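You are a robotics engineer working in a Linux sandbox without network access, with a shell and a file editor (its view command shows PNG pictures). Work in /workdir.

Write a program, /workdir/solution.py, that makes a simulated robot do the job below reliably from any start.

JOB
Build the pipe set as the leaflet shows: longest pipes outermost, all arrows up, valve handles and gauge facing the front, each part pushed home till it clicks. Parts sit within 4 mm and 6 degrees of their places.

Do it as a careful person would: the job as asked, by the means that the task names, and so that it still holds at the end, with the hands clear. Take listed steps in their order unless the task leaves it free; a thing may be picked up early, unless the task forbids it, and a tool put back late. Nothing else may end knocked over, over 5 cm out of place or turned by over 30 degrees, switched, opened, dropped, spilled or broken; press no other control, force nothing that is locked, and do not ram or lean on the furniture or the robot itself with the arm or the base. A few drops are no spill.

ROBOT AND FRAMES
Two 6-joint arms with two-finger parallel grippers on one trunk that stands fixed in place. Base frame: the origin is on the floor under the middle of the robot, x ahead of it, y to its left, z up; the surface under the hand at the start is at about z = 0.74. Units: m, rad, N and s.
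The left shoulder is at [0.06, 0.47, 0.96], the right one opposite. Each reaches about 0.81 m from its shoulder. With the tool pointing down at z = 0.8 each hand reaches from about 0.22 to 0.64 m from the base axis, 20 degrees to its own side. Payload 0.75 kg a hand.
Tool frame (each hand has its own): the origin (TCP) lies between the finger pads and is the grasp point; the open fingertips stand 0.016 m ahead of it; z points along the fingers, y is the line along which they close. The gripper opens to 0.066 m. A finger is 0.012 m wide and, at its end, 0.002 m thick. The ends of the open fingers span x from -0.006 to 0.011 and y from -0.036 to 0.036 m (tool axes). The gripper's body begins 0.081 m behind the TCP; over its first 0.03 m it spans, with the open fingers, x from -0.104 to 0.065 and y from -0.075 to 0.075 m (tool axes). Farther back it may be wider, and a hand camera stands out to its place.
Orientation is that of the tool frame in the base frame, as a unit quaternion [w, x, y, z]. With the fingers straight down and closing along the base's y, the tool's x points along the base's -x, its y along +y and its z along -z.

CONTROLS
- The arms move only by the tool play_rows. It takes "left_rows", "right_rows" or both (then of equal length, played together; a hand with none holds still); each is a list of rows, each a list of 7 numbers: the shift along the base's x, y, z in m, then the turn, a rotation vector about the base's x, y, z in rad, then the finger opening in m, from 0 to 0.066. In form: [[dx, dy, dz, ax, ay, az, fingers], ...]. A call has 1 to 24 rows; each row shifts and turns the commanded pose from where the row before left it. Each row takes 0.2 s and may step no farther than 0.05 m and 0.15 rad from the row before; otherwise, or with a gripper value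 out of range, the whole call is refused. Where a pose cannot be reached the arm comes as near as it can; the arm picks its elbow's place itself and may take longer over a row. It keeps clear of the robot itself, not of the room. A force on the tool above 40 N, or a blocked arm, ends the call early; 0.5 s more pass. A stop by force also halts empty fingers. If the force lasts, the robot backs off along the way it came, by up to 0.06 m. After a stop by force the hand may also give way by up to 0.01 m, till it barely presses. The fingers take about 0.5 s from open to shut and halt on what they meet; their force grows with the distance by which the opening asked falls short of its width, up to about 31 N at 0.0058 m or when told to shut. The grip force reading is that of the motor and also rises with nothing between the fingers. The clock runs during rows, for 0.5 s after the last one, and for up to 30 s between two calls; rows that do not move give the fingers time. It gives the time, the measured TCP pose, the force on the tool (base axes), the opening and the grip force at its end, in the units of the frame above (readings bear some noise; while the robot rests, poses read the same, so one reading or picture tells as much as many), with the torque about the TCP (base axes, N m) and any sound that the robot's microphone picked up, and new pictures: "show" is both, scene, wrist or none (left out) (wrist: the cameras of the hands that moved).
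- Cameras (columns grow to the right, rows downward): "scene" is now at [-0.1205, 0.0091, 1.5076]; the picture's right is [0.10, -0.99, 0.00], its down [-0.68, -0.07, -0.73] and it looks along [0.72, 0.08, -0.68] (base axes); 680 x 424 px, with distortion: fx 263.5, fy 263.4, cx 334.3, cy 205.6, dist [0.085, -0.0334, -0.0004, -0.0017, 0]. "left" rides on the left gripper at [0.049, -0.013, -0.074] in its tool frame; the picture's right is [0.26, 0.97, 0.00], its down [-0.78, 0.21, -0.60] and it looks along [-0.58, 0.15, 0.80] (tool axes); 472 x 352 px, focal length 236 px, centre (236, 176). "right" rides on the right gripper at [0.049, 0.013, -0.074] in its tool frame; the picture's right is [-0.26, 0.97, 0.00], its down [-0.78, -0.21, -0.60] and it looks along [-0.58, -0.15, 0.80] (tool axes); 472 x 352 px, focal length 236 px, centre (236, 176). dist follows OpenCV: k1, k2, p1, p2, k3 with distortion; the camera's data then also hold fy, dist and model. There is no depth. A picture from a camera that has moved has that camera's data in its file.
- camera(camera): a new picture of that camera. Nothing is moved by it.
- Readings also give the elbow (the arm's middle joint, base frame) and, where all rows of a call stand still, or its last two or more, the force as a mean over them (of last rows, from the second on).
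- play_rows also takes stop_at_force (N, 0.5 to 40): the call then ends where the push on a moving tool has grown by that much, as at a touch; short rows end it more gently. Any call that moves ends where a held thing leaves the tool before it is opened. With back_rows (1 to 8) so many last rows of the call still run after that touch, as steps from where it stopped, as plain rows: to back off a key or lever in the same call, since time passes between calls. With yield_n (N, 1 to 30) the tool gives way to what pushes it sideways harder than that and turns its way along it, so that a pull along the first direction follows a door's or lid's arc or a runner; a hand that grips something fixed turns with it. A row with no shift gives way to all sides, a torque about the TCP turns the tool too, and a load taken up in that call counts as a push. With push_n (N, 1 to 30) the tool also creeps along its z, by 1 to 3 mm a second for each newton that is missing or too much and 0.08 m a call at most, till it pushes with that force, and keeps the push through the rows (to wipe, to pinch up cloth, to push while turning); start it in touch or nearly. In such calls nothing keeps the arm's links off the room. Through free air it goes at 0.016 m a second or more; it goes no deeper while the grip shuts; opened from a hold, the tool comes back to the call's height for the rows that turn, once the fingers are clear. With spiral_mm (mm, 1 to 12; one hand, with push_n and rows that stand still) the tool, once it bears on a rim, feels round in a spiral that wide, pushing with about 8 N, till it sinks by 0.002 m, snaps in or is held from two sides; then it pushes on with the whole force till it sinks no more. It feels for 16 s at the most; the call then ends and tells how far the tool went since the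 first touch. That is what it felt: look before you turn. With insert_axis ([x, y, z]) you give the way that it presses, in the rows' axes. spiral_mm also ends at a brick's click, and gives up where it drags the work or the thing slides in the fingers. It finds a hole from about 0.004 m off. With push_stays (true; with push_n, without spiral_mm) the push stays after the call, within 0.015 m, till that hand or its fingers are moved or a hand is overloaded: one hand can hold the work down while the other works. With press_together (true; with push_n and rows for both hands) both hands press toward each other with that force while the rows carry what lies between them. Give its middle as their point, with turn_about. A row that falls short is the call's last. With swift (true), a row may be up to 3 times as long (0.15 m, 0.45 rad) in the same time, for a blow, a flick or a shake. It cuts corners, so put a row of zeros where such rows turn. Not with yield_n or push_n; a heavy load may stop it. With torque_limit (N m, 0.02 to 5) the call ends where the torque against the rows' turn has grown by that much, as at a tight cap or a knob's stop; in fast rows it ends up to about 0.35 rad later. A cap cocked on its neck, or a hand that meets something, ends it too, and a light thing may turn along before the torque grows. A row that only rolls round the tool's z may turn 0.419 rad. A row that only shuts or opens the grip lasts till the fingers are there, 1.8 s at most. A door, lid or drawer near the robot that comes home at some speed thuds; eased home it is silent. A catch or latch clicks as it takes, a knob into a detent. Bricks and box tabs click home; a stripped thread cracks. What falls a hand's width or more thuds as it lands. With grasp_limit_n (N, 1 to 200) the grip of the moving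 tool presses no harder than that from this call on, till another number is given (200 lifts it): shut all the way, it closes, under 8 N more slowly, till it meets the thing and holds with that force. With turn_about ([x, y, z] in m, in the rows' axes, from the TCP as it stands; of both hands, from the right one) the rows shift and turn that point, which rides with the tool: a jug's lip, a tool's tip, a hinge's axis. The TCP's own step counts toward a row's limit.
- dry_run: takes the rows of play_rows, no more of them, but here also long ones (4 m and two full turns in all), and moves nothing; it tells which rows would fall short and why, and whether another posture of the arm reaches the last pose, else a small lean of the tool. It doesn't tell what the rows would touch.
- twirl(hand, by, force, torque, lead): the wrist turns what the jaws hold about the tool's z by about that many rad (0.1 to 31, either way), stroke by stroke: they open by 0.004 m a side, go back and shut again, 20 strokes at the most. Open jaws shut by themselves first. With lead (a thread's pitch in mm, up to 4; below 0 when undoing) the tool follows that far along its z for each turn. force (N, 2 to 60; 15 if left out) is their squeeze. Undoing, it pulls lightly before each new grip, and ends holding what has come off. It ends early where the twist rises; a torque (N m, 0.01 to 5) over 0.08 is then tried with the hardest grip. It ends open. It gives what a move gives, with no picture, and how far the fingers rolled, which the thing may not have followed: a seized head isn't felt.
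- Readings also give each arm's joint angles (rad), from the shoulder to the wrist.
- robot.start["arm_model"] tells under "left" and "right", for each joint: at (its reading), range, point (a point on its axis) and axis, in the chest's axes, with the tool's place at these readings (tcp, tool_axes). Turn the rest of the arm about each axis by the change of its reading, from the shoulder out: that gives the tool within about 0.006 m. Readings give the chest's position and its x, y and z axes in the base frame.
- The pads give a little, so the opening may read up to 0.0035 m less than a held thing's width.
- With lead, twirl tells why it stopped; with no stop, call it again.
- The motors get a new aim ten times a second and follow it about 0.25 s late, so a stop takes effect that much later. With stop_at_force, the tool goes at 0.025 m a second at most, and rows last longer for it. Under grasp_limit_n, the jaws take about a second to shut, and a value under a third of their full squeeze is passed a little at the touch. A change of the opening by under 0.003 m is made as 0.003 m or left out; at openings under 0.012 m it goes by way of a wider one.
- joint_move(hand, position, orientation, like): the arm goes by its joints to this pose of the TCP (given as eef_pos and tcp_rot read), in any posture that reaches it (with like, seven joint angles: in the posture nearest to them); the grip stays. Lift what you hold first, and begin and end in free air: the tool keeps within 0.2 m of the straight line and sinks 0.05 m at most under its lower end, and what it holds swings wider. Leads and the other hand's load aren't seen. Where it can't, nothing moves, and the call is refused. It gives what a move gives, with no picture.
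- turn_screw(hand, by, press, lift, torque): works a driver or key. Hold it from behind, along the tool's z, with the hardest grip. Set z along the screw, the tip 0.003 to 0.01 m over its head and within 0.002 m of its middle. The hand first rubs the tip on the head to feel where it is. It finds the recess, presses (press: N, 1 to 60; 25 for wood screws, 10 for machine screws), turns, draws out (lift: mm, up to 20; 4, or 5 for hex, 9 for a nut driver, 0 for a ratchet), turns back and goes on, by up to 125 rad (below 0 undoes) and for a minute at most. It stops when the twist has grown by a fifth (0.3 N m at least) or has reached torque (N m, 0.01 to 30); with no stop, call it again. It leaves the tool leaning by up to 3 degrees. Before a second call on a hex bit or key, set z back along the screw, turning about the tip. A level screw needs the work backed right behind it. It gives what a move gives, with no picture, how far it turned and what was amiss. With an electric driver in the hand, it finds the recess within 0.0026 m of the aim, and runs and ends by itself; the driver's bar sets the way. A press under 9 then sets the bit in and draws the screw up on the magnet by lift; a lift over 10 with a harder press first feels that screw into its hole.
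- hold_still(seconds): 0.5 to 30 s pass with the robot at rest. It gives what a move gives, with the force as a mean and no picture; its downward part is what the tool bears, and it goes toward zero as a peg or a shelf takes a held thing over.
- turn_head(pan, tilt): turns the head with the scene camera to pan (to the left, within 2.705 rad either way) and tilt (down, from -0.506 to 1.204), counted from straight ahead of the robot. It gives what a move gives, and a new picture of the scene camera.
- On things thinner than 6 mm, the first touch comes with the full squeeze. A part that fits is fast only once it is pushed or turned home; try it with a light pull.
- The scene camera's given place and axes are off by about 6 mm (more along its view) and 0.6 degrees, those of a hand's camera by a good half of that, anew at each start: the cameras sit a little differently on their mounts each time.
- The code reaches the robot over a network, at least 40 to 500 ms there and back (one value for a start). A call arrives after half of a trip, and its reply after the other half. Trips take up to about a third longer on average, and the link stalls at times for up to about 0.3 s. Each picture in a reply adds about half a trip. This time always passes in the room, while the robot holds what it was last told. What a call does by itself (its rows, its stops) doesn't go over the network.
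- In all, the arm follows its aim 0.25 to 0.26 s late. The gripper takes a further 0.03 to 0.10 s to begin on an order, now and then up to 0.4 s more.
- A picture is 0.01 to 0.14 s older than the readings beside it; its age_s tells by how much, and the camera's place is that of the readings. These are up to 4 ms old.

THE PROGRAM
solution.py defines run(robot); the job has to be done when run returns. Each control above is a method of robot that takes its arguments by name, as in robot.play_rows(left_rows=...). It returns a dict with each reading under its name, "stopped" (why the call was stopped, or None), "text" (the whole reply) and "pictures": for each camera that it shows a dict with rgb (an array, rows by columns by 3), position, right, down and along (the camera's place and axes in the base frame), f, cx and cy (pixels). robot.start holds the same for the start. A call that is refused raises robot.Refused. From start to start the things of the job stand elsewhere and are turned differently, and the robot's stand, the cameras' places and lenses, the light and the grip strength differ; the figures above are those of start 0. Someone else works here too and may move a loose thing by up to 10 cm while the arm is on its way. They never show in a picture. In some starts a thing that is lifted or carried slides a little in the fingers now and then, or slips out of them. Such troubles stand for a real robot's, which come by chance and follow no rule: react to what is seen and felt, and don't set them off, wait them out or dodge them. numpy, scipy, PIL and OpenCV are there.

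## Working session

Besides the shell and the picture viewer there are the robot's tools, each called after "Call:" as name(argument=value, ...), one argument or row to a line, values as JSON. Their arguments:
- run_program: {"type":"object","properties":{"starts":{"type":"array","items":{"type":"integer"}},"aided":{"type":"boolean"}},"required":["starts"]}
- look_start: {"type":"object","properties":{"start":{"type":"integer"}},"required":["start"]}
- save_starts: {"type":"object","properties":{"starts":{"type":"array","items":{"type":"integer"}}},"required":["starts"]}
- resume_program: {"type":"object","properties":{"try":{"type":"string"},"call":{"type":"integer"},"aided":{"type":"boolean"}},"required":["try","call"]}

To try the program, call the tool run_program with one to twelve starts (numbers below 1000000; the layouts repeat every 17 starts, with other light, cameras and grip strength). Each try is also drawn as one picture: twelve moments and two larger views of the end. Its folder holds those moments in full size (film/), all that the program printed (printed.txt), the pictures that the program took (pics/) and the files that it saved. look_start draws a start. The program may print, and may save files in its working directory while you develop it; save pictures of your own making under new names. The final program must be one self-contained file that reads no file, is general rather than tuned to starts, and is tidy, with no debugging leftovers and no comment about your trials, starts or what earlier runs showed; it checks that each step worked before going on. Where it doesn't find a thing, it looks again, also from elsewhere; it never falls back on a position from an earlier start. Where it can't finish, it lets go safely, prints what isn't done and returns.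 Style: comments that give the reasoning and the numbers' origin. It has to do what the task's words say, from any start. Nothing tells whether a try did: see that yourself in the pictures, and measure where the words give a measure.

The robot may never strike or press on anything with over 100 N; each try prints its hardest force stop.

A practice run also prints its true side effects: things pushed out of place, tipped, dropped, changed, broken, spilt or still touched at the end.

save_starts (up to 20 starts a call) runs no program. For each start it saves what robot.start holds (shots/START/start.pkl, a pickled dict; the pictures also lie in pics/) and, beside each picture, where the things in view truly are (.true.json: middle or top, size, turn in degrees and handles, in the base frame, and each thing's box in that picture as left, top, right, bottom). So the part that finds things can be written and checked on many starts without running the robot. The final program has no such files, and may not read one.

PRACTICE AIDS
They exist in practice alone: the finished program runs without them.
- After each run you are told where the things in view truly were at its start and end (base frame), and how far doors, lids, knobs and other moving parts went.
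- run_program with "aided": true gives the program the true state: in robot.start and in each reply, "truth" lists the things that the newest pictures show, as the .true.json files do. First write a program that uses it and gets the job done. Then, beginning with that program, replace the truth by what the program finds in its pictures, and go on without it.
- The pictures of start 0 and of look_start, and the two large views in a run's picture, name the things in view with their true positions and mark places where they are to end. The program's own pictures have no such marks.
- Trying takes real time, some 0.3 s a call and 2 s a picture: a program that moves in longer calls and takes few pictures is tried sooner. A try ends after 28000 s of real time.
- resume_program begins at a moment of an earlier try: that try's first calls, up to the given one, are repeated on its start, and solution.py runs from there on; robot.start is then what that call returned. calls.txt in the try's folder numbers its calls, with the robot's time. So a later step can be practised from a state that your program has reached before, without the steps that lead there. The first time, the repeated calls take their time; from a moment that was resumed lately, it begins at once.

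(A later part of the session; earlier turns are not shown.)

Call:
run_program(
  starts=[170,171,172,173,174,175,176,177,180,181,184,185],
  aided=true,
)

```text
start 170: the program ran to its end; ended at 1654 s after 581 calls; force stops 0; side effects: none; picture: runs/030_start170/film.png
truly, at the start (base frame, m): riser board middle [0.509, 0.032, 0.777], turned -94.0 degrees; red taped copper pipe middle [0.473, 0.438, 0.792], turned -109.0 degrees; blue taped copper pipe middle [0.441, 0.343, 0.786], turned -109.0 degrees; long copper pipe middle [0.55, 0.465, 0.804], turned -109.0 degrees; long plastic pipe middle [0.534, 0.417, 0.804], turned -109.0 degrees; red collet cover middle [0.368, 0.263, 0.747], turned 143.0 degrees; red collet cover middle [0.368, -0.039, 0.747], turned -54.0 degrees; blue collet cover middle [0.348, 0.456, 0.747], turned 124.0 degrees; blue collet cover middle [0.316, -0.276, 0.747], turned 38.0 degrees; red service valve middle [0.51, -0.298, 0.79], turned -82.0 degrees; blue service valve middle [0.53, -0.432, 0.79], turned -82.0 degrees; check valve middle [0.523, -0.385, 0.767], turned 76.0 degrees; push-on gauge middle [0.619, -0.429, 0.803], turned -82.0 degrees; red taped plastic pipe middle [0.518, 0.37, 0.786], turned -109.0 degrees; blue taped plastic pipe middle [0.489, 0.485, 0.792], turned -109.0 degrees; grey blanking plug middle [0.379, 0.029, 0.749], turned 173.0 degrees
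truly, at the end (base frame, m): riser board middle [0.509, 0.031, 0.777], turned -94.0 degrees; red taped copper pipe middle [0.517, 0.076, 0.835], turned 172.0 degrees; long copper pipe middle [0.523, 0.166, 0.847], turned 0.0 degrees; long plastic pipe middle [0.505, -0.104, 0.847], turned 152.0 degrees; red collet cover middle [0.523, 0.166, 0.817], turned 8.0 degrees; red collet cover middle [0.517, 0.076, 0.817], turned 57.0 degrees; blue collet cover middle [0.511, -0.014, 0.817], turned -13.0 degrees; blue collet cover middle [0.505, -0.104, 0.817], turned -177.0 degrees; red service valve middle [0.512, 0.076, 0.893], turned -94.0 degrees; blue service valve middle [0.506, -0.014, 0.881], turned -95.0 degrees; check valve middle [0.523, 0.166, 0.92], turned 21.0 degrees; push-on gauge middle [0.505, -0.104, 0.93], turned -93.0 degrees; red taped plastic pipe middle [0.517, 0.076, 0.945], turned 168.0 degrees; blue taped plastic pipe middle [0.511, -0.014, 0.939], turned 149.0 degrees; grey blanking plug middle [0.523, 0.166, 0.958], turned 98.0 degrees; test link middle [0.514, 0.031, 0.986], turned -94.0 degrees
MODE drop
16 of 16 parts have clicked home.
END calls 581 sim 1654 cpu 170 real 2241 MB 206

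start 171: the program ran to its end; ended at 2399 s after 891 calls; force stops 0; side effects: none; picture: runs/030_start171/film.png
truly, at the start (base frame, m): riser board middle [0.397, 0.035, 0.777], turned -91.0 degrees; red taped copper pipe middle [0.23, 0.384, 0.792], turned -88.0 degrees; blue taped copper pipe middle [0.233, 0.284, 0.786], turned -88.0 degrees; long copper pipe middle [0.293, 0.436, 0.804], turned -88.0 degrees; long plastic pipe middle [0.294, 0.386, 0.804], turned -88.0 degrees; red collet cover middle [0.293, 0.151, 0.747], turned -35.0 degrees; red collet cover middle [0.523, -0.175, 0.747], turned 43.0 degrees; blue collet cover middle [0.385, 0.367, 0.747], turned 31.0 degrees; blue collet cover middle [0.278, 0.001, 0.747], turned 64.0 degrees; red service valve middle [0.274, -0.243, 0.759], turned 66.0 degrees; blue service valve middle [0.216, -0.456, 0.759], turned -145.0 degrees; check valve middle [0.257, -0.352, 0.793], turned -96.0 degrees; push-on gauge middle [0.332, -0.439, 0.803], turned -96.0 degrees; red taped plastic pipe middle [0.296, 0.336, 0.786], turned -88.0 degrees; blue taped plastic pipe middle [0.229, 0.434, 0.792], turned -88.0 degrees; grey blanking plug middle [0.366, 0.292, 0.749], turned 76.0 degrees
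truly, at the end (base frame, m): riser board middle [0.397, 0.035, 0.777], turned -91.0 degrees; red taped copper pipe middle [0.402, 0.08, 0.835], turned 49.0 degrees; blue taped copper pipe middle [0.401, -0.01, 0.829], turned 44.0 degrees; long copper pipe middle [0.404, 0.17, 0.847], turned 59.0 degrees; long plastic pipe middle [0.399, -0.1, 0.847], turned -44.0 degrees; red collet cover middle [0.404, 0.17, 0.817], turned 77.0 degrees; red collet cover middle [0.402, 0.08, 0.817], turned 11.0 degrees; blue collet cover middle [0.401, -0.01, 0.817], turned 133.0 degrees; blue collet cover middle [0.399, -0.1, 0.817], turned 130.0 degrees; red service valve middle [0.398, 0.08, 0.893], turned -93.0 degrees; blue service valve middle [0.396, -0.01, 0.881], turned -92.0 degrees; check valve middle [0.404, 0.17, 0.92], turned -148.0 degrees; push-on gauge middle [0.399, -0.1, 0.93], turned -90.0 degrees; red taped plastic pipe middle [0.402, 0.08, 0.945], turned 115.0 degrees; blue taped plastic pipe middle [0.401, -0.01, 0.939], turned 16.0 degrees; grey blanking plug middle [0.404, 0.17, 0.958], turned 100.0 degrees
MODE drop
FORCED DROP red taped copper pipe
Looking again: the part has slipped out.
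Looking again: neither hand can take the red taped copper pipe to its place.
Looking again: the fingers were stopped short of the red taped copper pipe.
Looking again: neither hand can take the red taped copper pipe to its place.
Looking again: the collet cover on the red taped copper pipe is not where it was.
FORCED DROP collet cover on the long plastic pipe
Looking again: the part has slipped out.
Looking again: the blue service valve lies another way than planned.
FORCED DROP blue service valve
Looking again: the part has slipped out.
FORCED DROP test link
Looking again: the part has slipped out.
Looking again: neither hand can take the test link to its place.
Looking again: neither hand can take the test link to its place.
Looking again: neither hand can take the test link to its place.
Looking again: neither hand can take the test link to its place.
Looking again: neither hand can take the test link to its place.
Looking again: neither hand can take the test link to its place.
Stopped: neither hand can take the test link to its place.
Not done: the test link is not fitted.
15 of 16 parts have clicked home.
END calls 891 sim 2398 cpu 267 real 2957 MB 429

start 172: the program ran to its end; ended at 1937 s after 702 calls; force stops 0; side effects: none; picture: runs/030_start172/film.png
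truly, at the start (base frame, m): riser board middle [0.452, 0.029, 0.777], turned -95.0 degrees; red taped copper pipe middle [0.34, 0.393, 0.792], turned -98.0 degrees; blue taped copper pipe middle [0.326, 0.294, 0.786], turned -98.0 degrees; long copper pipe middle [0.411, 0.434, 0.804], turned -98.0 degrees; long plastic pipe middle [0.404, 0.384, 0.804], turned -98.0 degrees; red collet cover middle [0.563, 0.054, 0.747], turned -47.0 degrees; red collet cover middle [0.276, -0.121, 0.747], turned 24.0 degrees; blue collet cover middle [0.342, -0.156, 0.747], turned 17.0 degrees; blue collet cover middle [0.307, -0.277, 0.747], turned 141.0 degrees; red service valve middle [0.397, -0.261, 0.79], turned -93.0 degrees; blue service valve middle [0.391, -0.397, 0.79], turned -93.0 degrees; check valve middle [0.398, -0.33, 0.793], turned -93.0 degrees; push-on gauge middle [0.479, -0.411, 0.803], turned -93.0 degrees; red taped plastic pipe middle [0.397, 0.335, 0.786], turned -98.0 degrees; blue taped plastic pipe middle [0.348, 0.443, 0.792], turned -98.0 degrees; grey blanking plug middle [0.56, 0.288, 0.749], turned -60.0 degrees
truly, at the end (base frame, m): riser board middle [0.45, 0.033, 0.777], turned -95.0 degrees; red taped copper pipe middle [0.459, 0.078, 0.835], turned 88.0 degrees; blue taped copper pipe middle [0.451, -0.012, 0.829], turned -162.0 degrees; long copper pipe middle [0.468, 0.167, 0.847], turned -107.0 degrees; long plastic pipe middle [0.443, -0.101, 0.847], turned -32.0 degrees; red collet cover middle [0.468, 0.167, 0.817], turned -73.0 degrees; red collet cover middle [0.459, 0.078, 0.817], turned -93.0 degrees; blue collet cover middle [0.443, -0.101, 0.817], turned 153.0 degrees; blue collet cover middle [0.451, -0.012, 0.817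], turned -178.0 degrees; red service valve middle [0.455, 0.078, 0.893], turned -96.0 degrees; blue service valve middle [0.446, -0.012, 0.881], turned -93.0 degrees; check valve middle [0.468, 0.167, 0.92], turned 32.0 degrees; push-on gauge middle [0.443, -0.101, 0.93], turned -94.0 degrees; red taped plastic pipe middle [0.459, 0.078, 0.945], turned 89.0 degrees; blue taped plastic pipe middle [0.451, -0.012, 0.939], turned 124.0 degrees; grey blanking plug middle [0.468, 0.167, 0.958], turned 96.0 degrees
MODE slide
Looking again: the check valve has slid in the fingers.
Looking again: the part has slipped out.
16 of 16 parts have clicked home.
END calls 702 sim 1936 cpu 215 real 2527 MB 209

start 173: the program ran to its end; ended at 1702 s after 694 calls; force stops 0; side effects: none; picture: runs/030_start173/film.png
truly, at the start (base frame, m): riser board middle [0.495, 0.02, 0.777], turned -90.0 degrees; red taped copper pipe middle [0.404, 0.411, 0.792], turned -61.0 degrees; blue taped copper pipe middle [0.452, 0.323, 0.786], turned -61.0 degrees; long copper pipe middle [0.435, 0.486, 0.804], turned -61.0 degrees; long plastic pipe middle [0.46, 0.442, 0.804], turned -61.0 degrees; red collet cover middle [0.368, 0.069, 0.747], turned -46.0 degrees; red collet cover middle [0.322, -0.154, 0.747], turned -156.0 degrees; blue collet cover middle [0.617, 0.068, 0.747], turned 164.0 degrees; blue collet cover middle [0.365, 0.127, 0.747], turned 34.0 degrees; red service valve middle [0.401, -0.171, 0.754], turned 86.0 degrees; blue service valve middle [0.364, -0.455, 0.759], turned -113.0 degrees; check valve middle [0.365, -0.337, 0.793], turned -79.0 degrees; push-on gauge middle [0.462, -0.398, 0.803], turned -79.0 degrees; red taped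 plastic pipe middle [0.484, 0.398, 0.786], turned -61.0 degrees; blue taped plastic pipe middle [0.379, 0.455, 0.792], turned -61.0 degrees; grey blanking plug middle [0.413, 0.191, 0.749], turned -68.0 degrees
truly, at the end (base frame, m): riser board middle [0.494, 0.02, 0.777], turned -90.0 degrees; red taped copper pipe middle [0.499, 0.065, 0.835], turned -136.0 degrees; blue taped copper pipe middle [0.499, -0.025, 0.829], turned -175.0 degrees; long copper pipe middle [0.498, 0.155, 0.847], turned -41.0 degrees; long plastic pipe middle [0.5, -0.115, 0.847], turned 12.0 degrees; red collet cover middle [0.498, 0.155, 0.817], turned -151.0 degrees; red collet cover middle [0.499, 0.065, 0.817], turned 146.0 degrees; blue collet cover middle [0.5, -0.115, 0.817], turned -56.0 degrees; blue collet cover middle [0.499, -0.025, 0.817], turned -2.0 degrees; red service valve middle [0.494, 0.065, 0.893], turned -88.0 degrees; blue service valve middle [0.494, -0.025, 0.881], turned -89.0 degrees; check valve middle [0.498, 0.155, 0.92], turned 39.0 degrees; push-on gauge middle [0.499, -0.115, 0.93], turned -89.0 degrees; red taped plastic pipe middle [0.499, 0.065, 0.945], turned -156.0 degrees; blue taped plastic pipe middle [0.499, -0.025, 0.939], turned 169.0 degrees; grey blanking plug middle [0.498, 0.155, 0.958], turned -94.0 degrees
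MODE drop
Looking again: the blanking plug is not where it was.
FORCED DROP blanking plug
Looking again: the part has slipped out.
16 of 16 parts have clicked home.
END calls 694 sim 1702 cpu 195 real 2350 MB 303

start 174: the program ran to its end; ended at 1701 s after 688 calls; force stops 0; side effects: none; picture: runs/030_start174/film.png
truly, at the start (base frame, m): riser board middle [0.555, 0.0, 0.777], turned 93.0 degrees; red taped copper pipe middle [0.348, 0.237, 0.792], turned -70.0 degrees; blue taped copper pipe middle [0.383, 0.143, 0.786], turned -70.0 degrees; long copper pipe middle [0.391, 0.306, 0.804], turned -70.0 degrees; long plastic pipe middle [0.408, 0.259, 0.804], turned -70.0 degrees; red collet cover middle [0.334, 0.025, 0.747], turned -102.0 degrees; red collet cover middle [0.297, -0.311, 0.747], turned -11.0 degrees; blue collet cover middle [0.366, -0.073, 0.747], turned -20.0 degrees; blue collet cover middle [0.29, -0.055, 0.747], turned 91.0 degrees; red service valve middle [0.403, -0.224, 0.754], turned 84.0 degrees; blue service valve middle [0.389, -0.413, 0.79], turned -91.0 degrees; check valve middle [0.377, -0.358, 0.765], turned 83.0 degrees; push-on gauge middle [0.478, -0.425, 0.803], turned -91.0 degrees; red taped plastic pipe middle [0.426, 0.212, 0.786], turned -70.0 degrees; blue taped plastic pipe middle [0.331, 0.284, 0.792], turned -70.0 degrees; grey blanking plug middle [0.459, 0.451, 0.749], turned 19.0 degrees
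truly, at the end (base frame, m): riser board middle [0.553, 0.002, 0.777], turned 93.0 degrees; red taped copper pipe middle [0.551, -0.044, 0.835], turned -169.0 degrees; long copper pipe middle [0.556, -0.133, 0.847], turned -91.0 degrees; long plastic pipe middle [0.54, 0.136, 0.847], turned -32.0 degrees; red collet cover middle [0.556, -0.133, 0.817], turned -120.0 degrees; red collet cover middle [0.551, -0.044, 0.817], turned 66.0 degrees; blue collet cover middle [0.54, 0.136, 0.817], turned -85.0 degrees; blue collet cover middle [0.546, 0.046, 0.817], turned -158.0 degrees; red service valve middle [0.556, -0.043, 0.893], turned 94.0 degrees; blue service valve middle [0.55, 0.047, 0.881], turned 94.0 degrees; check valve middle [0.556, -0.133, 0.92], turned 177.0 degrees; push-on gauge middle [0.54, 0.136, 0.93], turned 93.0 degrees; red taped plastic pipe middle [0.551, -0.044, 0.945], turned 41.0 degrees; blue taped plastic pipe middle [0.546, 0.046, 0.939], turned 7.0 degrees; grey blanking plug middle [0.556, -0.133, 0.958], turned 136.0 degrees; test link middle [0.548, 0.001, 0.986], turned 93.0 degrees
MODE slide
FORCED SLIDE red taped copper pipe 25
Looking again: the red taped copper pipe has slid in the fingers.
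FORCED SLIDE red taped plastic pipe 15
Looking again: the red taped plastic pipe has slid in the fingers.
FORCED SLIDE red taped plastic pipe 17
Looking again: the red taped plastic pipe has slid in the fingers.
16 of 16 parts have clicked home.
END calls 688 sim 1701 cpu 191 real 2270 MB 338

start 175: the program ran to its end; ended at 1775 s after 756 calls; force stops 0; side effects: none; picture: runs/030_start175/film.png
truly, at the start (base frame, m): riser board middle [0.526, -0.019, 0.777], turned -83.0 degrees; red taped copper pipe middle [0.506, 0.389, 0.792], turned -112.0 degrees; blue taped copper pipe middle [0.469, 0.297, 0.786], turned -112.0 degrees; long copper pipe middle [0.585, 0.412, 0.804], turned -112.0 degrees; long plastic pipe middle [0.566, 0.365, 0.804], turned -112.0 degrees; red collet cover middle [0.396, -0.084, 0.747], turned 157.0 degrees; red collet cover middle [0.323, -0.263, 0.747], turned 65.0 degrees; blue collet cover middle [0.326, -0.106, 0.747], turned 7.0 degrees; blue collet cover middle [0.275, -0.065, 0.747], turned -136.0 degrees; red service valve middle [0.418, -0.287, 0.759], turned 163.0 degrees; blue service valve middle [0.417, -0.439, 0.79], turned -102.0 degrees; check valve middle [0.436, -0.374, 0.793], turned -102.0 degrees; push-on gauge middle [0.501, -0.468, 0.803], turned -102.0 degrees; red taped plastic pipe middle [0.547, 0.319, 0.786], turned -112.0 degrees; blue taped plastic pipe middle [0.525, 0.436, 0.792], turned -112.0 degrees; grey blanking plug middle [0.307, 0.05, 0.749], turned 3.0 degrees
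truly, at the end (base frame, m): riser board middle [0.525, -0.016, 0.777], turned -83.0 degrees; red taped copper pipe middle [0.524, 0.029, 0.835], turned 132.0 degrees; long copper pipe middle [0.513, 0.118, 0.847], turned -17.0 degrees; long plastic pipe middle [0.546, -0.15, 0.847], turned -101.0 degrees; red collet cover middle [0.513, 0.118, 0.817], turned 134.0 degrees; red collet cover middle [0.524, 0.029, 0.817], turned 160.0 degrees; blue collet cover middle [0.546, -0.15, 0.817], turned -29.0 degrees; blue collet cover middle [0.535, -0.061, 0.817], turned 85.0 degrees; red service valve middle [0.519, 0.028, 0.893], turned -82.0 degrees; blue service valve middle [0.53, -0.061, 0.881], turned -84.0 degrees; check valve middle [0.513, 0.118, 0.92], turned -19.0 degrees; push-on gauge middle [0.546, -0.15, 0.93], turned -82.0 degrees; red taped plastic pipe middle [0.524, 0.029, 0.945], turned 163.0 degrees; blue taped plastic pipe middle [0.535, -0.061, 0.939], turned 176.0 degrees; grey blanking plug middle [0.513, 0.118, 0.958], turned 102.0 degrees; test link middle [0.529, -0.016, 0.986], turned -83.0 degrees
MODE drop
Looking again: the long plastic pipe is held another way than planned.
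Looking again: the long plastic pipe is not where it was.
Looking again: the collet cover on the red taped copper pipe caught on the rim.
FORCED DROP collet cover on the long copper pipe
Looking again: the part has slipped out.
Looking again: the collet cover on the long plastic pipe is not where it was.
Looking again: the part has slipped out.
16 of 16 parts have clicked home.
END calls 756 sim 1775 cpu 210 real 2454 MB 316

start 176: the program ran to its end; ended at 1632 s after 694 calls; force stops 0; side effects: none; picture: runs/030_start176/film.png
truly, at the start (base frame, m): riser board middle [0.475, -0.014, 0.777], turned -90.0 degrees; red taped copper pipe middle [0.26, 0.34, 0.792], turned -108.0 degrees; blue taped copper pipe middle [0.229, 0.245, 0.786], turned -108.0 degrees; long copper pipe middle [0.337, 0.368, 0.804], turned -108.0 degrees; long plastic pipe middle [0.321, 0.321, 0.804], turned -108.0 degrees; red collet cover middle [0.276, -0.006, 0.747], turned -80.0 degrees; red collet cover middle [0.22, -0.327, 0.747], turned -41.0 degrees; blue collet cover middle [0.324, -0.067, 0.747], turned 28.0 degrees; blue collet cover middle [0.334, -0.194, 0.747], turned 86.0 degrees; red service valve middle [0.374, -0.292, 0.759], turned 23.0 degrees; blue service valve middle [0.354, -0.475, 0.79], turned -98.0 degrees; check valve middle [0.368, -0.408, 0.793], turned -98.0 degrees; push-on gauge middle [0.44, -0.497, 0.803], turned -98.0 degrees; red taped plastic pipe middle [0.306, 0.273, 0.786], turned -108.0 degrees; blue taped plastic pipe middle [0.276, 0.388, 0.792], turned -108.0 degrees; grey blanking plug middle [0.257, 0.078, 0.749], turned 129.0 degrees
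truly, at the end (base frame, m): riser board middle [0.475, -0.013, 0.777], turned -90.0 degrees; red taped copper pipe middle [0.48, 0.032, 0.835], turned 87.0 degrees; blue taped copper pipe middle [0.48, -0.058, 0.829], turned -48.0 degrees; long copper pipe middle [0.48, 0.122, 0.847], turned -103.0 degrees; long plastic pipe middle [0.48, -0.148, 0.847], turned -19.0 degrees; red collet cover middle [0.48, 0.122, 0.817], turned 58.0 degrees; red collet cover middle [0.48, 0.032, 0.817], turned -125.0 degrees; blue collet cover middle [0.48, -0.058, 0.817], turned -80.0 degrees; blue collet cover middle [0.48, -0.148, 0.817], turned 112.0 degrees; red service valve middle [0.476, 0.032, 0.893], turned -90.0 degrees; blue service valve middle [0.476, -0.058, 0.881], turned -89.0 degrees; check valve middle [0.48, 0.122, 0.92], turned -8.0 degrees; push-on gauge middle [0.48, -0.148, 0.93], turned -88.0 degrees; red taped plastic pipe middle [0.48, 0.032, 0.945], turned -52.0 degrees; blue taped plastic pipe middle [0.48, -0.058, 0.939], turned 34.0 degrees; grey blanking plug middle [0.48, 0.122, 0.958], turned 84.0 degrees
MODE drop
FORCED DROP collet cover on the red taped copper pipe
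Looking again: the part has slipped out.
FORCED DROP test link
Looking again: the part has slipped out.
16 of 16 parts have clicked home.
END calls 694 sim 1632 cpu 190 real 2254 MB 204

start 177: the program ran to its end; ended at 2049 s after 814 calls; force stops 0; side effects: none; picture: runs/030_start177/film.png
truly, at the start (base frame, m): riser board middle [0.532, 0.012, 0.777], turned -88.0 degrees; red taped copper pipe middle [0.448, 0.389, 0.792], turned -88.0 degrees; blue taped copper pipe middle [0.451, 0.289, 0.786], turned -88.0 degrees; long copper pipe middle [0.511, 0.44, 0.804], turned -88.0 degrees; long plastic pipe middle [0.512, 0.39, 0.804], turned -88.0 degrees; red collet cover middle [0.289, 0.29, 0.747], turned -168.0 degrees; red collet cover middle [0.421, -0.084, 0.747], turned 13.0 degrees; blue collet cover middle [0.418, 0.081, 0.747], turned -64.0 degrees; blue collet cover middle [0.339, -0.038, 0.747], turned 50.0 degrees; red service valve middle [0.395, -0.139, 0.754], turned 79.0 degrees; blue service valve middle [0.43, -0.419, 0.79], turned -110.0 degrees; check valve middle [0.457, -0.356, 0.793], turned -110.0 degrees; push-on gauge middle [0.51, -0.458, 0.803], turned -110.0 degrees; red taped plastic pipe middle [0.513, 0.34, 0.786], turned -88.0 degrees; blue taped plastic pipe middle [0.447, 0.439, 0.792], turned -88.0 degrees; grey blanking plug middle [0.57, 0.413, 0.749], turned -84.0 degrees
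truly, at the end (base frame, m): riser board middle [0.53, 0.012, 0.777], turned -87.0 degrees; red taped copper pipe middle [0.533, 0.058, 0.835], turned 137.0 degrees; long copper pipe middle [0.528, 0.147, 0.847], turned 8.0 degrees; long plastic pipe middle [0.541, -0.122, 0.847], turned -156.0 degrees; red collet cover middle [0.533, 0.058, 0.817], turned -43.0 degrees; red collet cover middle [0.528, 0.147, 0.817], turned 116.0 degrees; blue collet cover middle [0.537, -0.032, 0.817], turned -150.0 degrees; blue collet cover middle [0.541, -0.122, 0.817], turned -104.0 degrees; red service valve middle [0.528, 0.057, 0.893], turned -87.0 degrees; blue service valve middle [0.532, -0.033, 0.881], turned -87.0 degrees; check valve middle [0.528, 0.147, 0.92], turned -12.0 degrees; push-on gauge middle [0.541, -0.122, 0.93], turned -85.0 degrees; red taped plastic pipe middle [0.533, 0.058, 0.945], turned 173.0 degrees; blue taped plastic pipe middle [0.537, -0.032, 0.939], turned 154.0 degrees; grey blanking plug middle [0.528, 0.147, 0.958], turned 52.0 degrees; test link middle [0.535, 0.013, 0.986], turned -87.0 degrees
MODE slide
FORCED SLIDE blue taped copper pipe 15
Looking again: the blue taped copper pipe has slid in the fingers.
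FORCED SLIDE red taped plastic pipe 15
Looking again: the red taped plastic pipe has slid in the fingers.
FORCED SLIDE red taped plastic pipe 15
Looking again: the red taped plastic pipe has slid in the fingers.
FORCED SLIDE red taped plastic pipe 12
FORCED SLIDE blue taped plastic pipe 12
16 of 16 parts have clicked home.
END calls 814 sim 2049 cpu 270 real 2749 MB 257

start 180: the program ran to its end; ended at 2029 s after 767 calls; force stops 0; side effects: none; picture: runs/030_start180/film.png
truly, at the start (base frame, m): riser board middle [0.477, 0.001, 0.777], turned -86.0 degrees; red taped copper pipe middle [0.416, 0.354, 0.792], turned -89.0 degrees; blue taped copper pipe middle [0.417, 0.254, 0.786], turned -89.0 degrees; long copper pipe middle [0.479, 0.405, 0.804], turned -89.0 degrees; long plastic pipe middle [0.48, 0.355, 0.804], turned -89.0 degrees; red collet cover middle [0.354, 0.228, 0.747], turned 85.0 degrees; red collet cover middle [0.6, -0.037, 0.747], turned 60.0 degrees; blue collet cover middle [0.314, -0.039, 0.747], turned -154.0 degrees; blue collet cover middle [0.327, 0.062, 0.747], turned 44.0 degrees; red service valve middle [0.472, -0.271, 0.79], turned -99.0 degrees; blue service valve middle [0.451, -0.405, 0.79], turned -99.0 degrees; check valve middle [0.371, -0.248, 0.755], turned 133.0 degrees; push-on gauge middle [0.537, -0.429, 0.803], turned -99.0 degrees; red taped plastic pipe middle [0.48, 0.305, 0.786], turned -89.0 degrees; blue taped plastic pipe middle [0.415, 0.404, 0.792], turned -89.0 degrees; grey blanking plug middle [0.577, 0.331, 0.749], turned -129.0 degrees
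truly, at the end (base frame, m): riser board middle [0.476, -0.003, 0.777], turned -85.0 degrees; red taped copper pipe middle [0.477, 0.043, 0.835], turned -151.0 degrees; blue taped copper pipe middle [0.484, -0.047, 0.829], turned 167.0 degrees; long copper pipe middle [0.47, 0.132, 0.847], turned -38.0 degrees; long plastic pipe middle [0.492, -0.137, 0.847], turned -27.0 degrees; red collet cover middle [0.47, 0.132, 0.817], turned -47.0 degrees; red collet cover middle [0.477, 0.043, 0.817], turned 13.0 degrees; blue collet cover middle [0.492, -0.137, 0.817], turned -174.0 degrees; blue collet cover middle [0.484, -0.047, 0.817], turned 136.0 degrees; red service valve middle [0.472, 0.042, 0.893], turned -86.0 degrees; blue service valve middle [0.48, -0.048, 0.881], turned -84.0 degrees; check valve middle [0.47, 0.132, 0.92], turned -120.0 degrees; push-on gauge middle [0.492, -0.137, 0.93], turned -84.0 degrees; red taped plastic pipe middle [0.477, 0.043, 0.945], turned -62.0 degrees; blue taped plastic pipe middle [0.484, -0.047, 0.939], turned -177.0 degrees; grey blanking plug middle [0.47, 0.132, 0.958], turned 87.0 degrees
MODE slide
FORCED SLIDE long copper pipe 23
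Looking again: the long copper pipe has slid in the fingers.
FORCED SLIDE long copper pipe 21
Looking again: the long copper pipe has slid in the fingers.
FORCED SLIDE long plastic pipe 23
Looking again: the long plastic pipe has slid in the fingers.
FORCED SLIDE long plastic pipe 23
Looking again: the long plastic pipe has slid in the fingers.
FORCED SLIDE long plastic pipe 26
16 of 16 parts have clicked home.
END calls 767 sim 2029 cpu 297 real 2629 MB 314

start 181: the program ran to its end; ended at 1771 s after 781 calls; force stops 0; side effects: none; picture: runs/030_start181/film.png
truly, at the start (base frame, m): riser board middle [0.503, 0.028, 0.777], turned -88.0 degrees; red taped copper pipe middle [0.346, 0.405, 0.792], turned -123.0 degrees; blue taped copper pipe middle [0.291, 0.322, 0.786], turned -123.0 degrees; long copper pipe middle [0.427, 0.412, 0.804], turned -123.0 degrees; long plastic pipe middle [0.399, 0.37, 0.804], turned -123.0 degrees; red collet cover middle [0.356, -0.068, 0.747], turned 9.0 degrees; red collet cover middle [0.268, -0.132, 0.747], turned 57.0 degrees; blue collet cover middle [0.575, 0.279, 0.747], turned 67.0 degrees; blue collet cover middle [0.366, 0.161, 0.747], turned -95.0 degrees; red service valve middle [0.407, -0.287, 0.79], turned -120.0 degrees; blue service valve middle [0.306, -0.404, 0.76], turned 166.0 degrees; check valve middle [0.368, -0.326, 0.765], turned -114.0 degrees; push-on gauge middle [0.382, -0.429, 0.767], turned 170.0 degrees; red taped plastic pipe middle [0.372, 0.328, 0.786], turned -123.0 degrees; blue taped plastic pipe middle [0.373, 0.447, 0.792], turned -123.0 degrees; grey blanking plug middle [0.302, 0.091, 0.749], turned -150.0 degrees
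truly, at the end (base frame, m): riser board middle [0.501, 0.028, 0.777], turned -88.0 degrees; red taped copper pipe middle [0.505, 0.073, 0.835], turned -47.0 degrees; blue taped copper pipe middle [0.508, -0.016, 0.829], turned 157.0 degrees; long copper pipe middle [0.502, 0.163, 0.847], turned -113.0 degrees; long plastic pipe middle [0.511, -0.106, 0.847], turned 134.0 degrees; red collet cover middle [0.502, 0.163, 0.817], turned 41.0 degrees; red collet cover middle [0.505, 0.073, 0.817], turned 177.0 degrees; blue collet cover middle [0.508, -0.016, 0.817], turned 132.0 degrees; blue collet cover middle [0.511, -0.106, 0.817], turned -150.0 degrees; red service valve middle [0.5, 0.073, 0.893], turned -89.0 degrees; blue service valve middle [0.503, -0.017, 0.881], turned -88.0 degrees; check valve middle [0.502, 0.163, 0.92], turned 177.0 degrees; push-on gauge middle [0.51, -0.106, 0.93], turned -85.0 degrees; red taped plastic pipe middle [0.505, 0.073, 0.945], turned -93.0 degrees; blue taped plastic pipe middle [0.507, -0.017, 0.939], turned 102.0 degrees; grey blanking plug middle [0.502, 0.163, 0.958], turned -164.0 degrees
MODE slide
FORCED SLIDE red taped copper pipe 16
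Looking again: the red taped copper pipe has slid in the fingers.
FORCED SLIDE red taped copper pipe 20
Looking again: the red taped copper pipe has slid in the fingers.
Looking again: the gauge did not click.
FORCED SLIDE red taped plastic pipe 11
Looking again: the red taped plastic pipe has slid in the fingers.
FORCED SLIDE red taped plastic pipe 17
Looking again: the red taped plastic pipe has slid in the fingers.
16 of 16 parts have clicked home.
END calls 781 sim 1771 cpu 211 real 2422 MB 262

start 184: the program ran to its end; ended at 1505 s after 614 calls; force stops 0; side effects: none; picture: runs/030_start184/film.png
truly, at the start (base frame, m): riser board middle [0.469, -0.03, 0.777], turned -91.0 degrees; red taped copper pipe middle [0.369, 0.343, 0.792], turned -52.0 degrees; blue taped copper pipe middle [0.431, 0.264, 0.786], turned -52.0 degrees; long copper pipe middle [0.388, 0.422, 0.804], turned -52.0 degrees; long plastic pipe middle [0.419, 0.383, 0.804], turned -52.0 degrees; red collet cover middle [0.339, 0.072, 0.747], turned 59.0 degrees; red collet cover middle [0.35, -0.111, 0.747], turned -50.0 degrees; blue collet cover middle [0.353, -0.252, 0.747], turned 132.0 degrees; blue collet cover middle [0.598, -0.173, 0.747], turned -55.0 degrees; red service valve middle [0.307, -0.354, 0.79], turned -75.0 degrees; blue service valve middle [0.374, -0.516, 0.762], turned -35.0 degrees; check valve middle [0.329, -0.418, 0.793], turned -75.0 degrees; push-on gauge middle [0.43, -0.472, 0.803], turned -75.0 degrees; red taped plastic pipe middle [0.45, 0.343, 0.786], turned -52.0 degrees; blue taped plastic pipe middle [0.338, 0.382, 0.792], turned -52.0 degrees; grey blanking plug middle [0.258, 0.385, 0.749], turned 47.0 degrees
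truly, at the end (base frame, m): riser board middle [0.469, -0.027, 0.777], turned -91.0 degrees; red taped copper pipe middle [0.474, 0.018, 0.835], turned -138.0 degrees; blue taped copper pipe middle [0.473, -0.072, 0.829], turned -159.0 degrees; long copper pipe middle [0.475, 0.108, 0.847], turned -1.0 degrees; long plastic pipe middle [0.472, -0.162, 0.847], turned -152.0 degrees; red collet cover middle [0.475, 0.108, 0.817], turned -33.0 degrees; red collet cover middle [0.474, 0.018, 0.817], turned -157.0 degrees; blue collet cover middle [0.473, -0.072, 0.817], turned 180.0 degrees; blue collet cover middle [0.472, -0.162, 0.817], turned -38.0 degrees; red service valve middle [0.47, 0.018, 0.893], turned -90.0 degrees; blue service valve middle [0.469, -0.072, 0.881], turned -91.0 degrees; check valve middle [0.475, 0.108, 0.92], turned 57.0 degrees; push-on gauge middle [0.472, -0.162, 0.93], turned -89.0 degrees; red taped plastic pipe middle [0.474, 0.018, 0.945], turned -27.0 degrees; blue taped plastic pipe middle [0.473, -0.072, 0.939], turned -9.0 degrees; grey blanking plug middle [0.475, 0.108, 0.958], turned -164.0 degrees
MODE drop
16 of 16 parts have clicked home.
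END calls 614 sim 1504 cpu 181 real 2048 MB 206

start 185: the program ran to its end; ended at 2755 s after 857 calls; force stops 0; side effects: set hot tail on the floor; picture: runs/030_start185/film.png
truly, at the start (base frame, m): riser board middle [0.445, 0.005, 0.777], turned -90.0 degrees; red taped copper pipe middle [0.456, 0.411, 0.792], turned -106.0 degrees; blue taped copper pipe middle [0.428, 0.315, 0.786], turned -106.0 degrees; long copper pipe middle [0.531, 0.441, 0.804], turned -106.0 degrees; long plastic pipe middle [0.517, 0.393, 0.804], turned -106.0 degrees; red collet cover middle [0.354, 0.277, 0.747], turned 161.0 degrees; red collet cover middle [0.29, -0.119, 0.747], turned -161.0 degrees; blue collet cover middle [0.554, 0.085, 0.747], turned 11.0 degrees; blue collet cover middle [0.597, -0.111, 0.747], turned -122.0 degrees; red service valve middle [0.432, -0.254, 0.79], turned -106.0 degrees; blue service valve middle [0.393, -0.385, 0.79], turned -106.0 degrees; check valve middle [0.395, -0.32, 0.767], turned -62.0 degrees; push-on gauge middle [0.475, -0.419, 0.803], turned -106.0 degrees; red taped plastic pipe middle [0.503, 0.345, 0.786], turned -106.0 degrees; blue taped plastic pipe middle [0.47, 0.459, 0.792], turned -106.0 degrees; grey blanking plug middle [0.498, 0.238, 0.749], turned -108.0 degrees
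truly, at the end (base frame, m): riser board middle [0.444, 0.005, 0.777], turned -90.0 degrees; red taped copper pipe middle [0.449, 0.05, 0.835], turned 82.0 degrees; blue taped copper pipe middle [0.449, -0.04, 0.829], turned -25.0 degrees; long copper pipe middle [0.448, 0.14, 0.847], turned -123.0 degrees; long plastic pipe middle [0.45, -0.13, 0.847], turned 138.0 degrees; red collet cover middle [0.448, 0.14, 0.817], turned 11.0 degrees; red collet cover middle [0.449, 0.05, 0.817], turned -56.0 degrees; blue collet cover middle [0.449, -0.04, 0.817], turned 43.0 degrees; blue collet cover middle [0.45, -0.13, 0.817], turned -93.0 degrees; red service valve middle [0.444, 0.05, 0.893], turned -90.0 degrees; blue service valve middle [0.445, -0.04, 0.881], turned -91.0 degrees; check valve middle [0.448, 0.14, 0.92], turned -136.0 degrees; push-on gauge middle [0.45, -0.13, 0.93], turned -88.0 degrees; blue taped plastic pipe middle [0.468, 0.459, 0.792], turned -106.0 degrees; grey blanking plug middle [0.498, 0.238, 0.749], turned -108.0 degrees; test link middle [0.294, -0.203, 0.755], turned 76.0 degrees
MODE drop
FORCED DROP red taped plastic pipe
Looking again: the part has slipped out.
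Looking again: the red taped plastic pipe is nowhere to be seen.
Looking again: the red taped plastic pipe is nowhere to be seen.
Looking again: the red taped plastic pipe is nowhere to be seen.
Looking again: the red taped plastic pipe is nowhere to be seen.
Looking again: the red taped plastic pipe is nowhere to be seen.
Looking again: the red taped plastic pipe is nowhere to be seen.
Stopped: the red taped plastic pipe is nowhere to be seen.
Not done: the red taped plastic pipe is not fitted.
Not done: the blue taped plastic pipe is not fitted.
Not done: the blanking plug is not fitted.
Not done: the test link is not fitted.
12 of 16 parts have clicked home.
END calls 857 sim 2755 cpu 698 real 3480 MB 346
```

```bash
cd /workdir/dev; cat hook.py | head -60; ls /workdir/runs | tail -15; wc -l s/*.py
```

```text
"""Development only: recording, checkpoints and resuming."""
import pickle,time,io,sys,os,traceback,zlib
import numpy as np
MODES=['slide','drop']
class Rec:
    def __init__(s,robot,n0=0):
        s._r=robot;s.start=robot.start;s.Refused=robot.Refused;s.n=n0;s.t=0;s.truth={};s.f=open('log.bin','wb');s.put('start',{},robot.start)
    def put(s,n,k,r):
        for t in r.get('truth') or []: s.truth.setdefault(t['name'],[]).append((s.n,t))
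        s.t=r.get('time_s',s.t);pickle.dump((s.n,n,k,r),s.f);s.f.flush()
    def __getattr__(s,n):
        f=getattr(s._r,n)
        def g(**k):
            s.n+=1;r=f(**k);s.put(n,k,r);return r
        return g
def readlog(d):
    out=[];f=open(d+'/log.bin','rb')
    try:
        while True: out.append(pickle.load(f))
    except (EOFError,pickle.UnpicklingError): return out
def dump(w,G,name):
    idx=lambda p:None if p is None else 'table' if p is w.table else p.side if p in w.arms else w.things.index(p)
    S=dict(things=[(t.local,idx(t.parent),t.clues) for t in w.things],table=w.table.local,rng=G['RNG'].bit_generator.state,
        w={k:v for k,v in vars(w).items() if k not in('robot','arms','things','table','board','parts','cleared')},cleared=[(idx(a),idx(b)) for a,b in w.cleared],
        arms=[{k:(idx(v) if k=='held' else vars(v) if k=='palette' else v) for k,v in vars(a).items()} for a in w.arms])
    pickle.dump(S,open(name,'wb'))
def restore(w,G,name):
    S=pickle.load(open(name,'rb'))
    obj=lambda i:None if i is None else w.table if i=='table' else w.arms[i=='right'] if isinstance(i,str) else w.things[i]
    for t,(l,p,c) in zip(w.things,S['things']): t.local,t.parent,t.clues=l,obj(p),c
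    w.table.local=S['table'];G['RNG'].bit_generator.state=S['rng'];vars(w).update(S['w']);w.cleared=[(obj(a),obj(b)) for a,b in S.get('cleared',[])]
    for a,d in zip(w.arms,S['arms']):
        for k,v in d.items():
            if k=='palette': vars(a.palette).update(v)
            else: setattr(a,k,obj(v) if k=='held' else v)
def go_on(w):
    if not (getattr(w,'sorted',0) or getattr(w,'ready',0)): w.persist(w.begin);w.persist(w.place_board);w.sort_out()
    for p in w.parts:
        if p.parent is not p.base: w.persist(w.advance,p)
def wrap(G,resume):
    so=G['Fitter'].sort_out
    def sort_out(w): so(w);w.sorted=1
    G['Fitter'].sort_out=sort_out
    run0=G['run'];F=G['Fitter'];np.set_printoptions(precision=1,suppress=True,linewidth=200)
    def run(robot):
        n0=int(resume[1]) if resume else 0
        if resume: robot.start=dict(robot.start,pictures=readlog('/workdir/runs/'+resume[0])[0][3]['pictures'] if 0 else pickle.load(open(f'/workdir/runs/{resume[0]}/first.pkl','rb')))
        pickle.dump(robot.start['pictures'],open('first.pkl','wb'))
        R=Rec(robot,n0);t0=time.time()
        out=open('log.txt','w');np.set_printoptions(legacy='1.25')
        G['LOG']=lambda *a:print(f'{R.n:4d} {R.t:4.0f}s',*[round(x,2) if isinstance(x,float) else x for x in a],flush=True,file=out)
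        G['CHECK']=lambda w:dump(w,G,f'ck{R.n}.pkl')
        if resume: F.build=lambda w:(restore(w,G,f'/workdir/runs/{resume[0]}/ck{n0}.pkl'),go_on(w))
        mode=MODES[int(abs(robot.start['left_eef_pos'][0])*1e4)%len(MODES)];print('MODE',mode) if mode else 0
        if mode=='press':
            push=F.push
            F.push=lambda w,arm,home,point:True if arm.held and arm.held.crown is not None else push(w,arm,home,point)
        if mode=='slide':
            back=F.back_off;rng2=np.random.default_rng(int(abs(robot.start['left_eef_pos'][1])*1e4))
            def b(w,arm):
029_start167
029_start168
029_start186
030_start170
030_start171
030_start172
030_start173
030_start174
030_start175
030_start176
030_start177
030_start180
030_start181
030_start184
030_start185
   167 s/p1_maths.py
   293 s/p2_shapes.py
   240 s/p3_arms.py
   180 s/p4_views.py
   174 s/p5_fit.py
   265 s/p6_find.py
   161 s/p7_space.py
   196 s/p8_world.py
   253 s/p9_grips.py
   572 s/pa_work.py
    87 s/pb_job.py
  2588 total
```

```bash
cd /workdir/dev; cat lg.sh; cat ctx.sh; grep -n "neither hand" /workdir/runs/030_start171/printed.txt | head; tail -40 /workdir/runs/030_start171/printed.txt | cut -c1-220
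```

```text
#!/bin/bash
# lg.sh run from to [regex]
awk -v a=$2 -v b=$3 '$1>=a && $1<=b' /workdir/runs/$1/log.txt | grep -E "${4:-.}" | sed 's/np.float64//g;s/array//g;s/  */ /g;s/COLLET COVER ON THE/COVER/;s/collet cover on the/cover/' | cut -c1-${W:-170}
#!/bin/bash
# ctx.sh run regex before after
grep -v "support\|refit\|way round\|search 0\|found \[\]" /workdir/runs/$1/log.txt | grep -E -B$3 -A${4:-0} "$2" | sed 's/np.float64//g;s/array//g;s/  */ /g;s/COLLET COVER ON THE/COVER/;s/collet cover on the/cover/' | grep -v "${X:-measure}" | cut -c1-${W:-150}
4:Looking again: neither hand can take the red taped copper pipe to its place.
6:Looking again: neither hand can take the red taped copper pipe to its place.
15:Looking again: neither hand can take the test link to its place.
16:Looking again: neither hand can take the test link to its place.
17:Looking again: neither hand can take the test link to its place.
18:Looking again: neither hand can take the test link to its place.
19:Looking again: neither hand can take the test link to its place.
20:Looking again: neither hand can take the test link to its place.
21:Stopped: neither hand can take the test link to its place.
MODE drop
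FORCED DROP red taped copper pipe
Looking again: the part has slipped out.
Looking again: neither hand can take the red taped copper pipe to its place.
Looking again: the fingers were stopped short of the red taped copper pipe.
Looking again: neither hand can take the red taped copper pipe to its place.
Looking again: the collet cover on the red taped copper pipe is not where it was.
FORCED DROP collet cover on the long plastic pipe
Looking again: the part has slipped out.
Looking again: the blue service valve lies another way than planned.
FORCED DROP blue service valve
Looking again: the part has slipped out.
FORCED DROP test link
Looking again: the part has slipped out.
Looking again: neither hand can take the test link to its place.
Looking again: neither hand can take the test link to its place.
Looking again: neither hand can take the test link to its place.
Looking again: neither hand can take the test link to its place.
Looking again: neither hand can take the test link to its place.
Looking again: neither hand can take the test link to its place.
Stopped: neither hand can take the test link to its place.
Not done: the test link is not fitted.
15 of 16 parts have clicked home.
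END calls 891 sim 2398 cpu 267 real 2957 MB 429
```

```bash
cd /workdir/dev; tail -60 /workdir/runs/030_start171/log.txt | sed 's/np.float64//g;s/array//g;s/  */ /g' | cut -c1-200; ls /workdir/runs/030_start171/film | tail -3
```

```text
 792 2117s at [-0.3 0.5 -0.6 -0.1 0.1 0.4] [ 0.2 -1.1 2.7]
 793 2118s width 28.5 29.4 28.9
 795 2121s refit [ 0.7 0.9 -0.1] [-0.8 0. -0.5] [ 92. 84. 69. 70. -19. 85. 61.] [184. 264.]
 795 2121s risen -2.99
 795 2121s TEST LINK take_over left 4.1 pitch -47 at [-23. 0. 38.] q [-0.4 -0.1 2.2 -1.5 1.4 -2.4]
 796 2127s FORCED DROP test link [ 562.2 -82.4 1134. ]
 797 2129s heard thud
 798 2130s TROUBLE the part has slipped out
 800 2133s resync right [-0.4 -0.4 1.3 1.5 -2.5 -2.5]
 808 2152s search 0 3 [('test link', None)]
 808 2152s found []
 816 2177s search 1 5 [('test link', None)]
 816 2177s colour test link 219 0 343
 816 2177s found [('test link', ([ 771.5, -303.3, 753.5]))]
 821 2194s support test link [349. 544.] 0.64
 821 2194s colour test link 202 0 273
 821 2194s inspect 2 [ 0.2 -0.2 -2.7] [ 0.4 -0.4 0.4]
 821 2194s TROUBLE neither hand can take the test link to its place
 828 2220s colour test link 404 0 471
 828 2220s search 0 3 []
 828 2220s found []
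 832 2231s support test link [346. 505.] 0.68
 832 2231s colour test link 158 0 272
 832 2231s inspect 2 [-0.3 0.1 -0.9] [ 0.3 0.5 -0.3]
 832 2231s TROUBLE neither hand can take the test link to its place
 839 2251s colour test link 381 0 463
 839 2251s search 0 3 []
 839 2251s found []
 843 2262s support test link [378. 595.] 0.63
 843 2262s colour test link 208 0 289
 843 2262s inspect 2 [-0.2 0.9 -0.7] [0.7 0.2 0.1]
 843 2262s TROUBLE neither hand can take the test link to its place
 850 2281s colour test link 412 0 478
 850 2281s search 0 3 []
 850 2281s found []
 854 2292s support test link [507. 709.] 0.71
 854 2292s colour test link 262 0 304
 854 2292s inspect 2 [ 0.2 -0.2 -0.7] [-0. -0. -0.1]
 854 2292s TROUBLE neither hand can take the test link to its place
 861 2312s colour test link 392 0 479
 861 2312s search 0 3 []
 861 2312s found []
 866 2325s support test link [326. 496.] 0.66
 866 2325s colour test link 189 0 295
 866 2325s inspect 2 [-1.4 0.5 0.5] [0.5 0. 0.1]
 866 2325s TROUBLE neither hand can take the test link to its place
 872 2341s colour test link 379 0 455
 872 2341s search 0 3 []
 872 2341s found []
 878 2360s support test link [411. 617.] 0.67
 878 2360s colour test link 230 0 298
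 878 2360s inspect 2 [-0.3 -0.1 -0.1] [ 0.8 0.9 -0.3]
 878 2360s TROUBLE neither hand can take the test link to its place
 886 2384s colour test link 397 0 462
 886 2384s search 0 3 []
 886 2384s found []
 890 2394s support test link [354. 540.] 0.65
 890 2394s colour test link 224 0 289
 890 2394s inspect 2 [-0.6 0.5 -0.1] [ 0.3 -0. 0. ]
 890 2394s TROUBLE neither hand can take the test link to its place
09_1666s.png
10_2050s.png
11_2399s.png
```

```bash
cd /workdir/dev; W=190 ./ctx.sh 030_start172 "slid in the fingers" 8 12; echo ------; W=190 ./ctx.sh 030_start175 "held another way" 8 6
```

```text
 416 1153s push 17 [ 0.2 0.6 -1. -0.1 0.1 0.1] [ 0.4 -0.1 23. ]
 420 1159s check [ 0.3 0. -0.1 0.7 -0.4 1.2]
 429 1192s inspect 2 [-1.4 -0.6 -0.2] [-0.1 -0.5 -0. ]
 429 1192s CHECK VALVE pick right 3.27 pitch 75 at [-0. 0. 68.] q [ 0.8 0.9 1.6 -0.9 1.8 2.6]
 436 1217s at [ 0.1 -0.1 -0.1 0.1 -0.1 -0.1] [0.8 1.3 2.4]
 437 1218s width 26.9 29.4 33.0
 439 1222s risen -12.58
 443 1230s TROUBLE the check valve has slid in the fingers
 451 1254s colour red taped plastic pipe 5 0 90
 451 1254s colour blue taped plastic pipe 0 0 90
 451 1254s colour test link 7 0 168
 456 1272s inspect 2 [0. 0.3 0.2] [ 0.2 0.3 -0. ]
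 456 1272s CHECK VALVE pick right 3.93 pitch 60 at [ 0. 0. 41.] q [ 0.8 0.7 1.8 -0.9 1.4 2.6]
 462 1293s at [-0.1 -0.4 0.4 0.2 -0.2 -0. ] [-0.2 1.7 2.7]
 463 1294s width 23.6 25.2 32.9
 465 1298s risen 0.18
 465 1298s CHECK VALVE seat right 3.59 pitch 60 at [-0.4 -0.1 40.2] q [ 1.1 1. 0.7 -0.6 0.5 0.7]
 467 1310s watch 0.84
 469 1315s miss [ 1.3 -4.1 40.6 -2.2 -3.4 0.4]
------
 139 331s risen -0.88
 139 331s LONG PLASTIC PIPE take_over right 5.1 pitch -76 at [-0. -0. 62.] q [0.8 0.8 1.5 1.7 1.1 1.4]
 146 350s at [ 0.3 0. -0.3 -0. -0.3 0.2] [-6.8 -8.2 3.9]
 147 351s width 13.2 15.0 33.2
 151 356s LONG PLASTIC PIPE seat right 1.12 pitch -61 at [ 0.3 -0.2 62.6] q [ 0.8 0.7 1.6 -1.5 0.8 -1. ]
 156 376s watch 0.87
 158 380s miss [ 0.5 -0.8 196.3 0.1 -179.9 -0.7]
 158 380s TROUBLE the long plastic pipe is held another way than planned
 167 399s colour cover red taped copper pipe 133 0 156
 167 399s colour cover blue taped copper pipe 0 0 0
 167 399s colour cover long copper pipe 0 0 0
 167 399s colour cover long plastic pipe 0 0 0
 167 399s colour red service valve 315 0 342
 167 399s colour blue service valve 295 0 320
```

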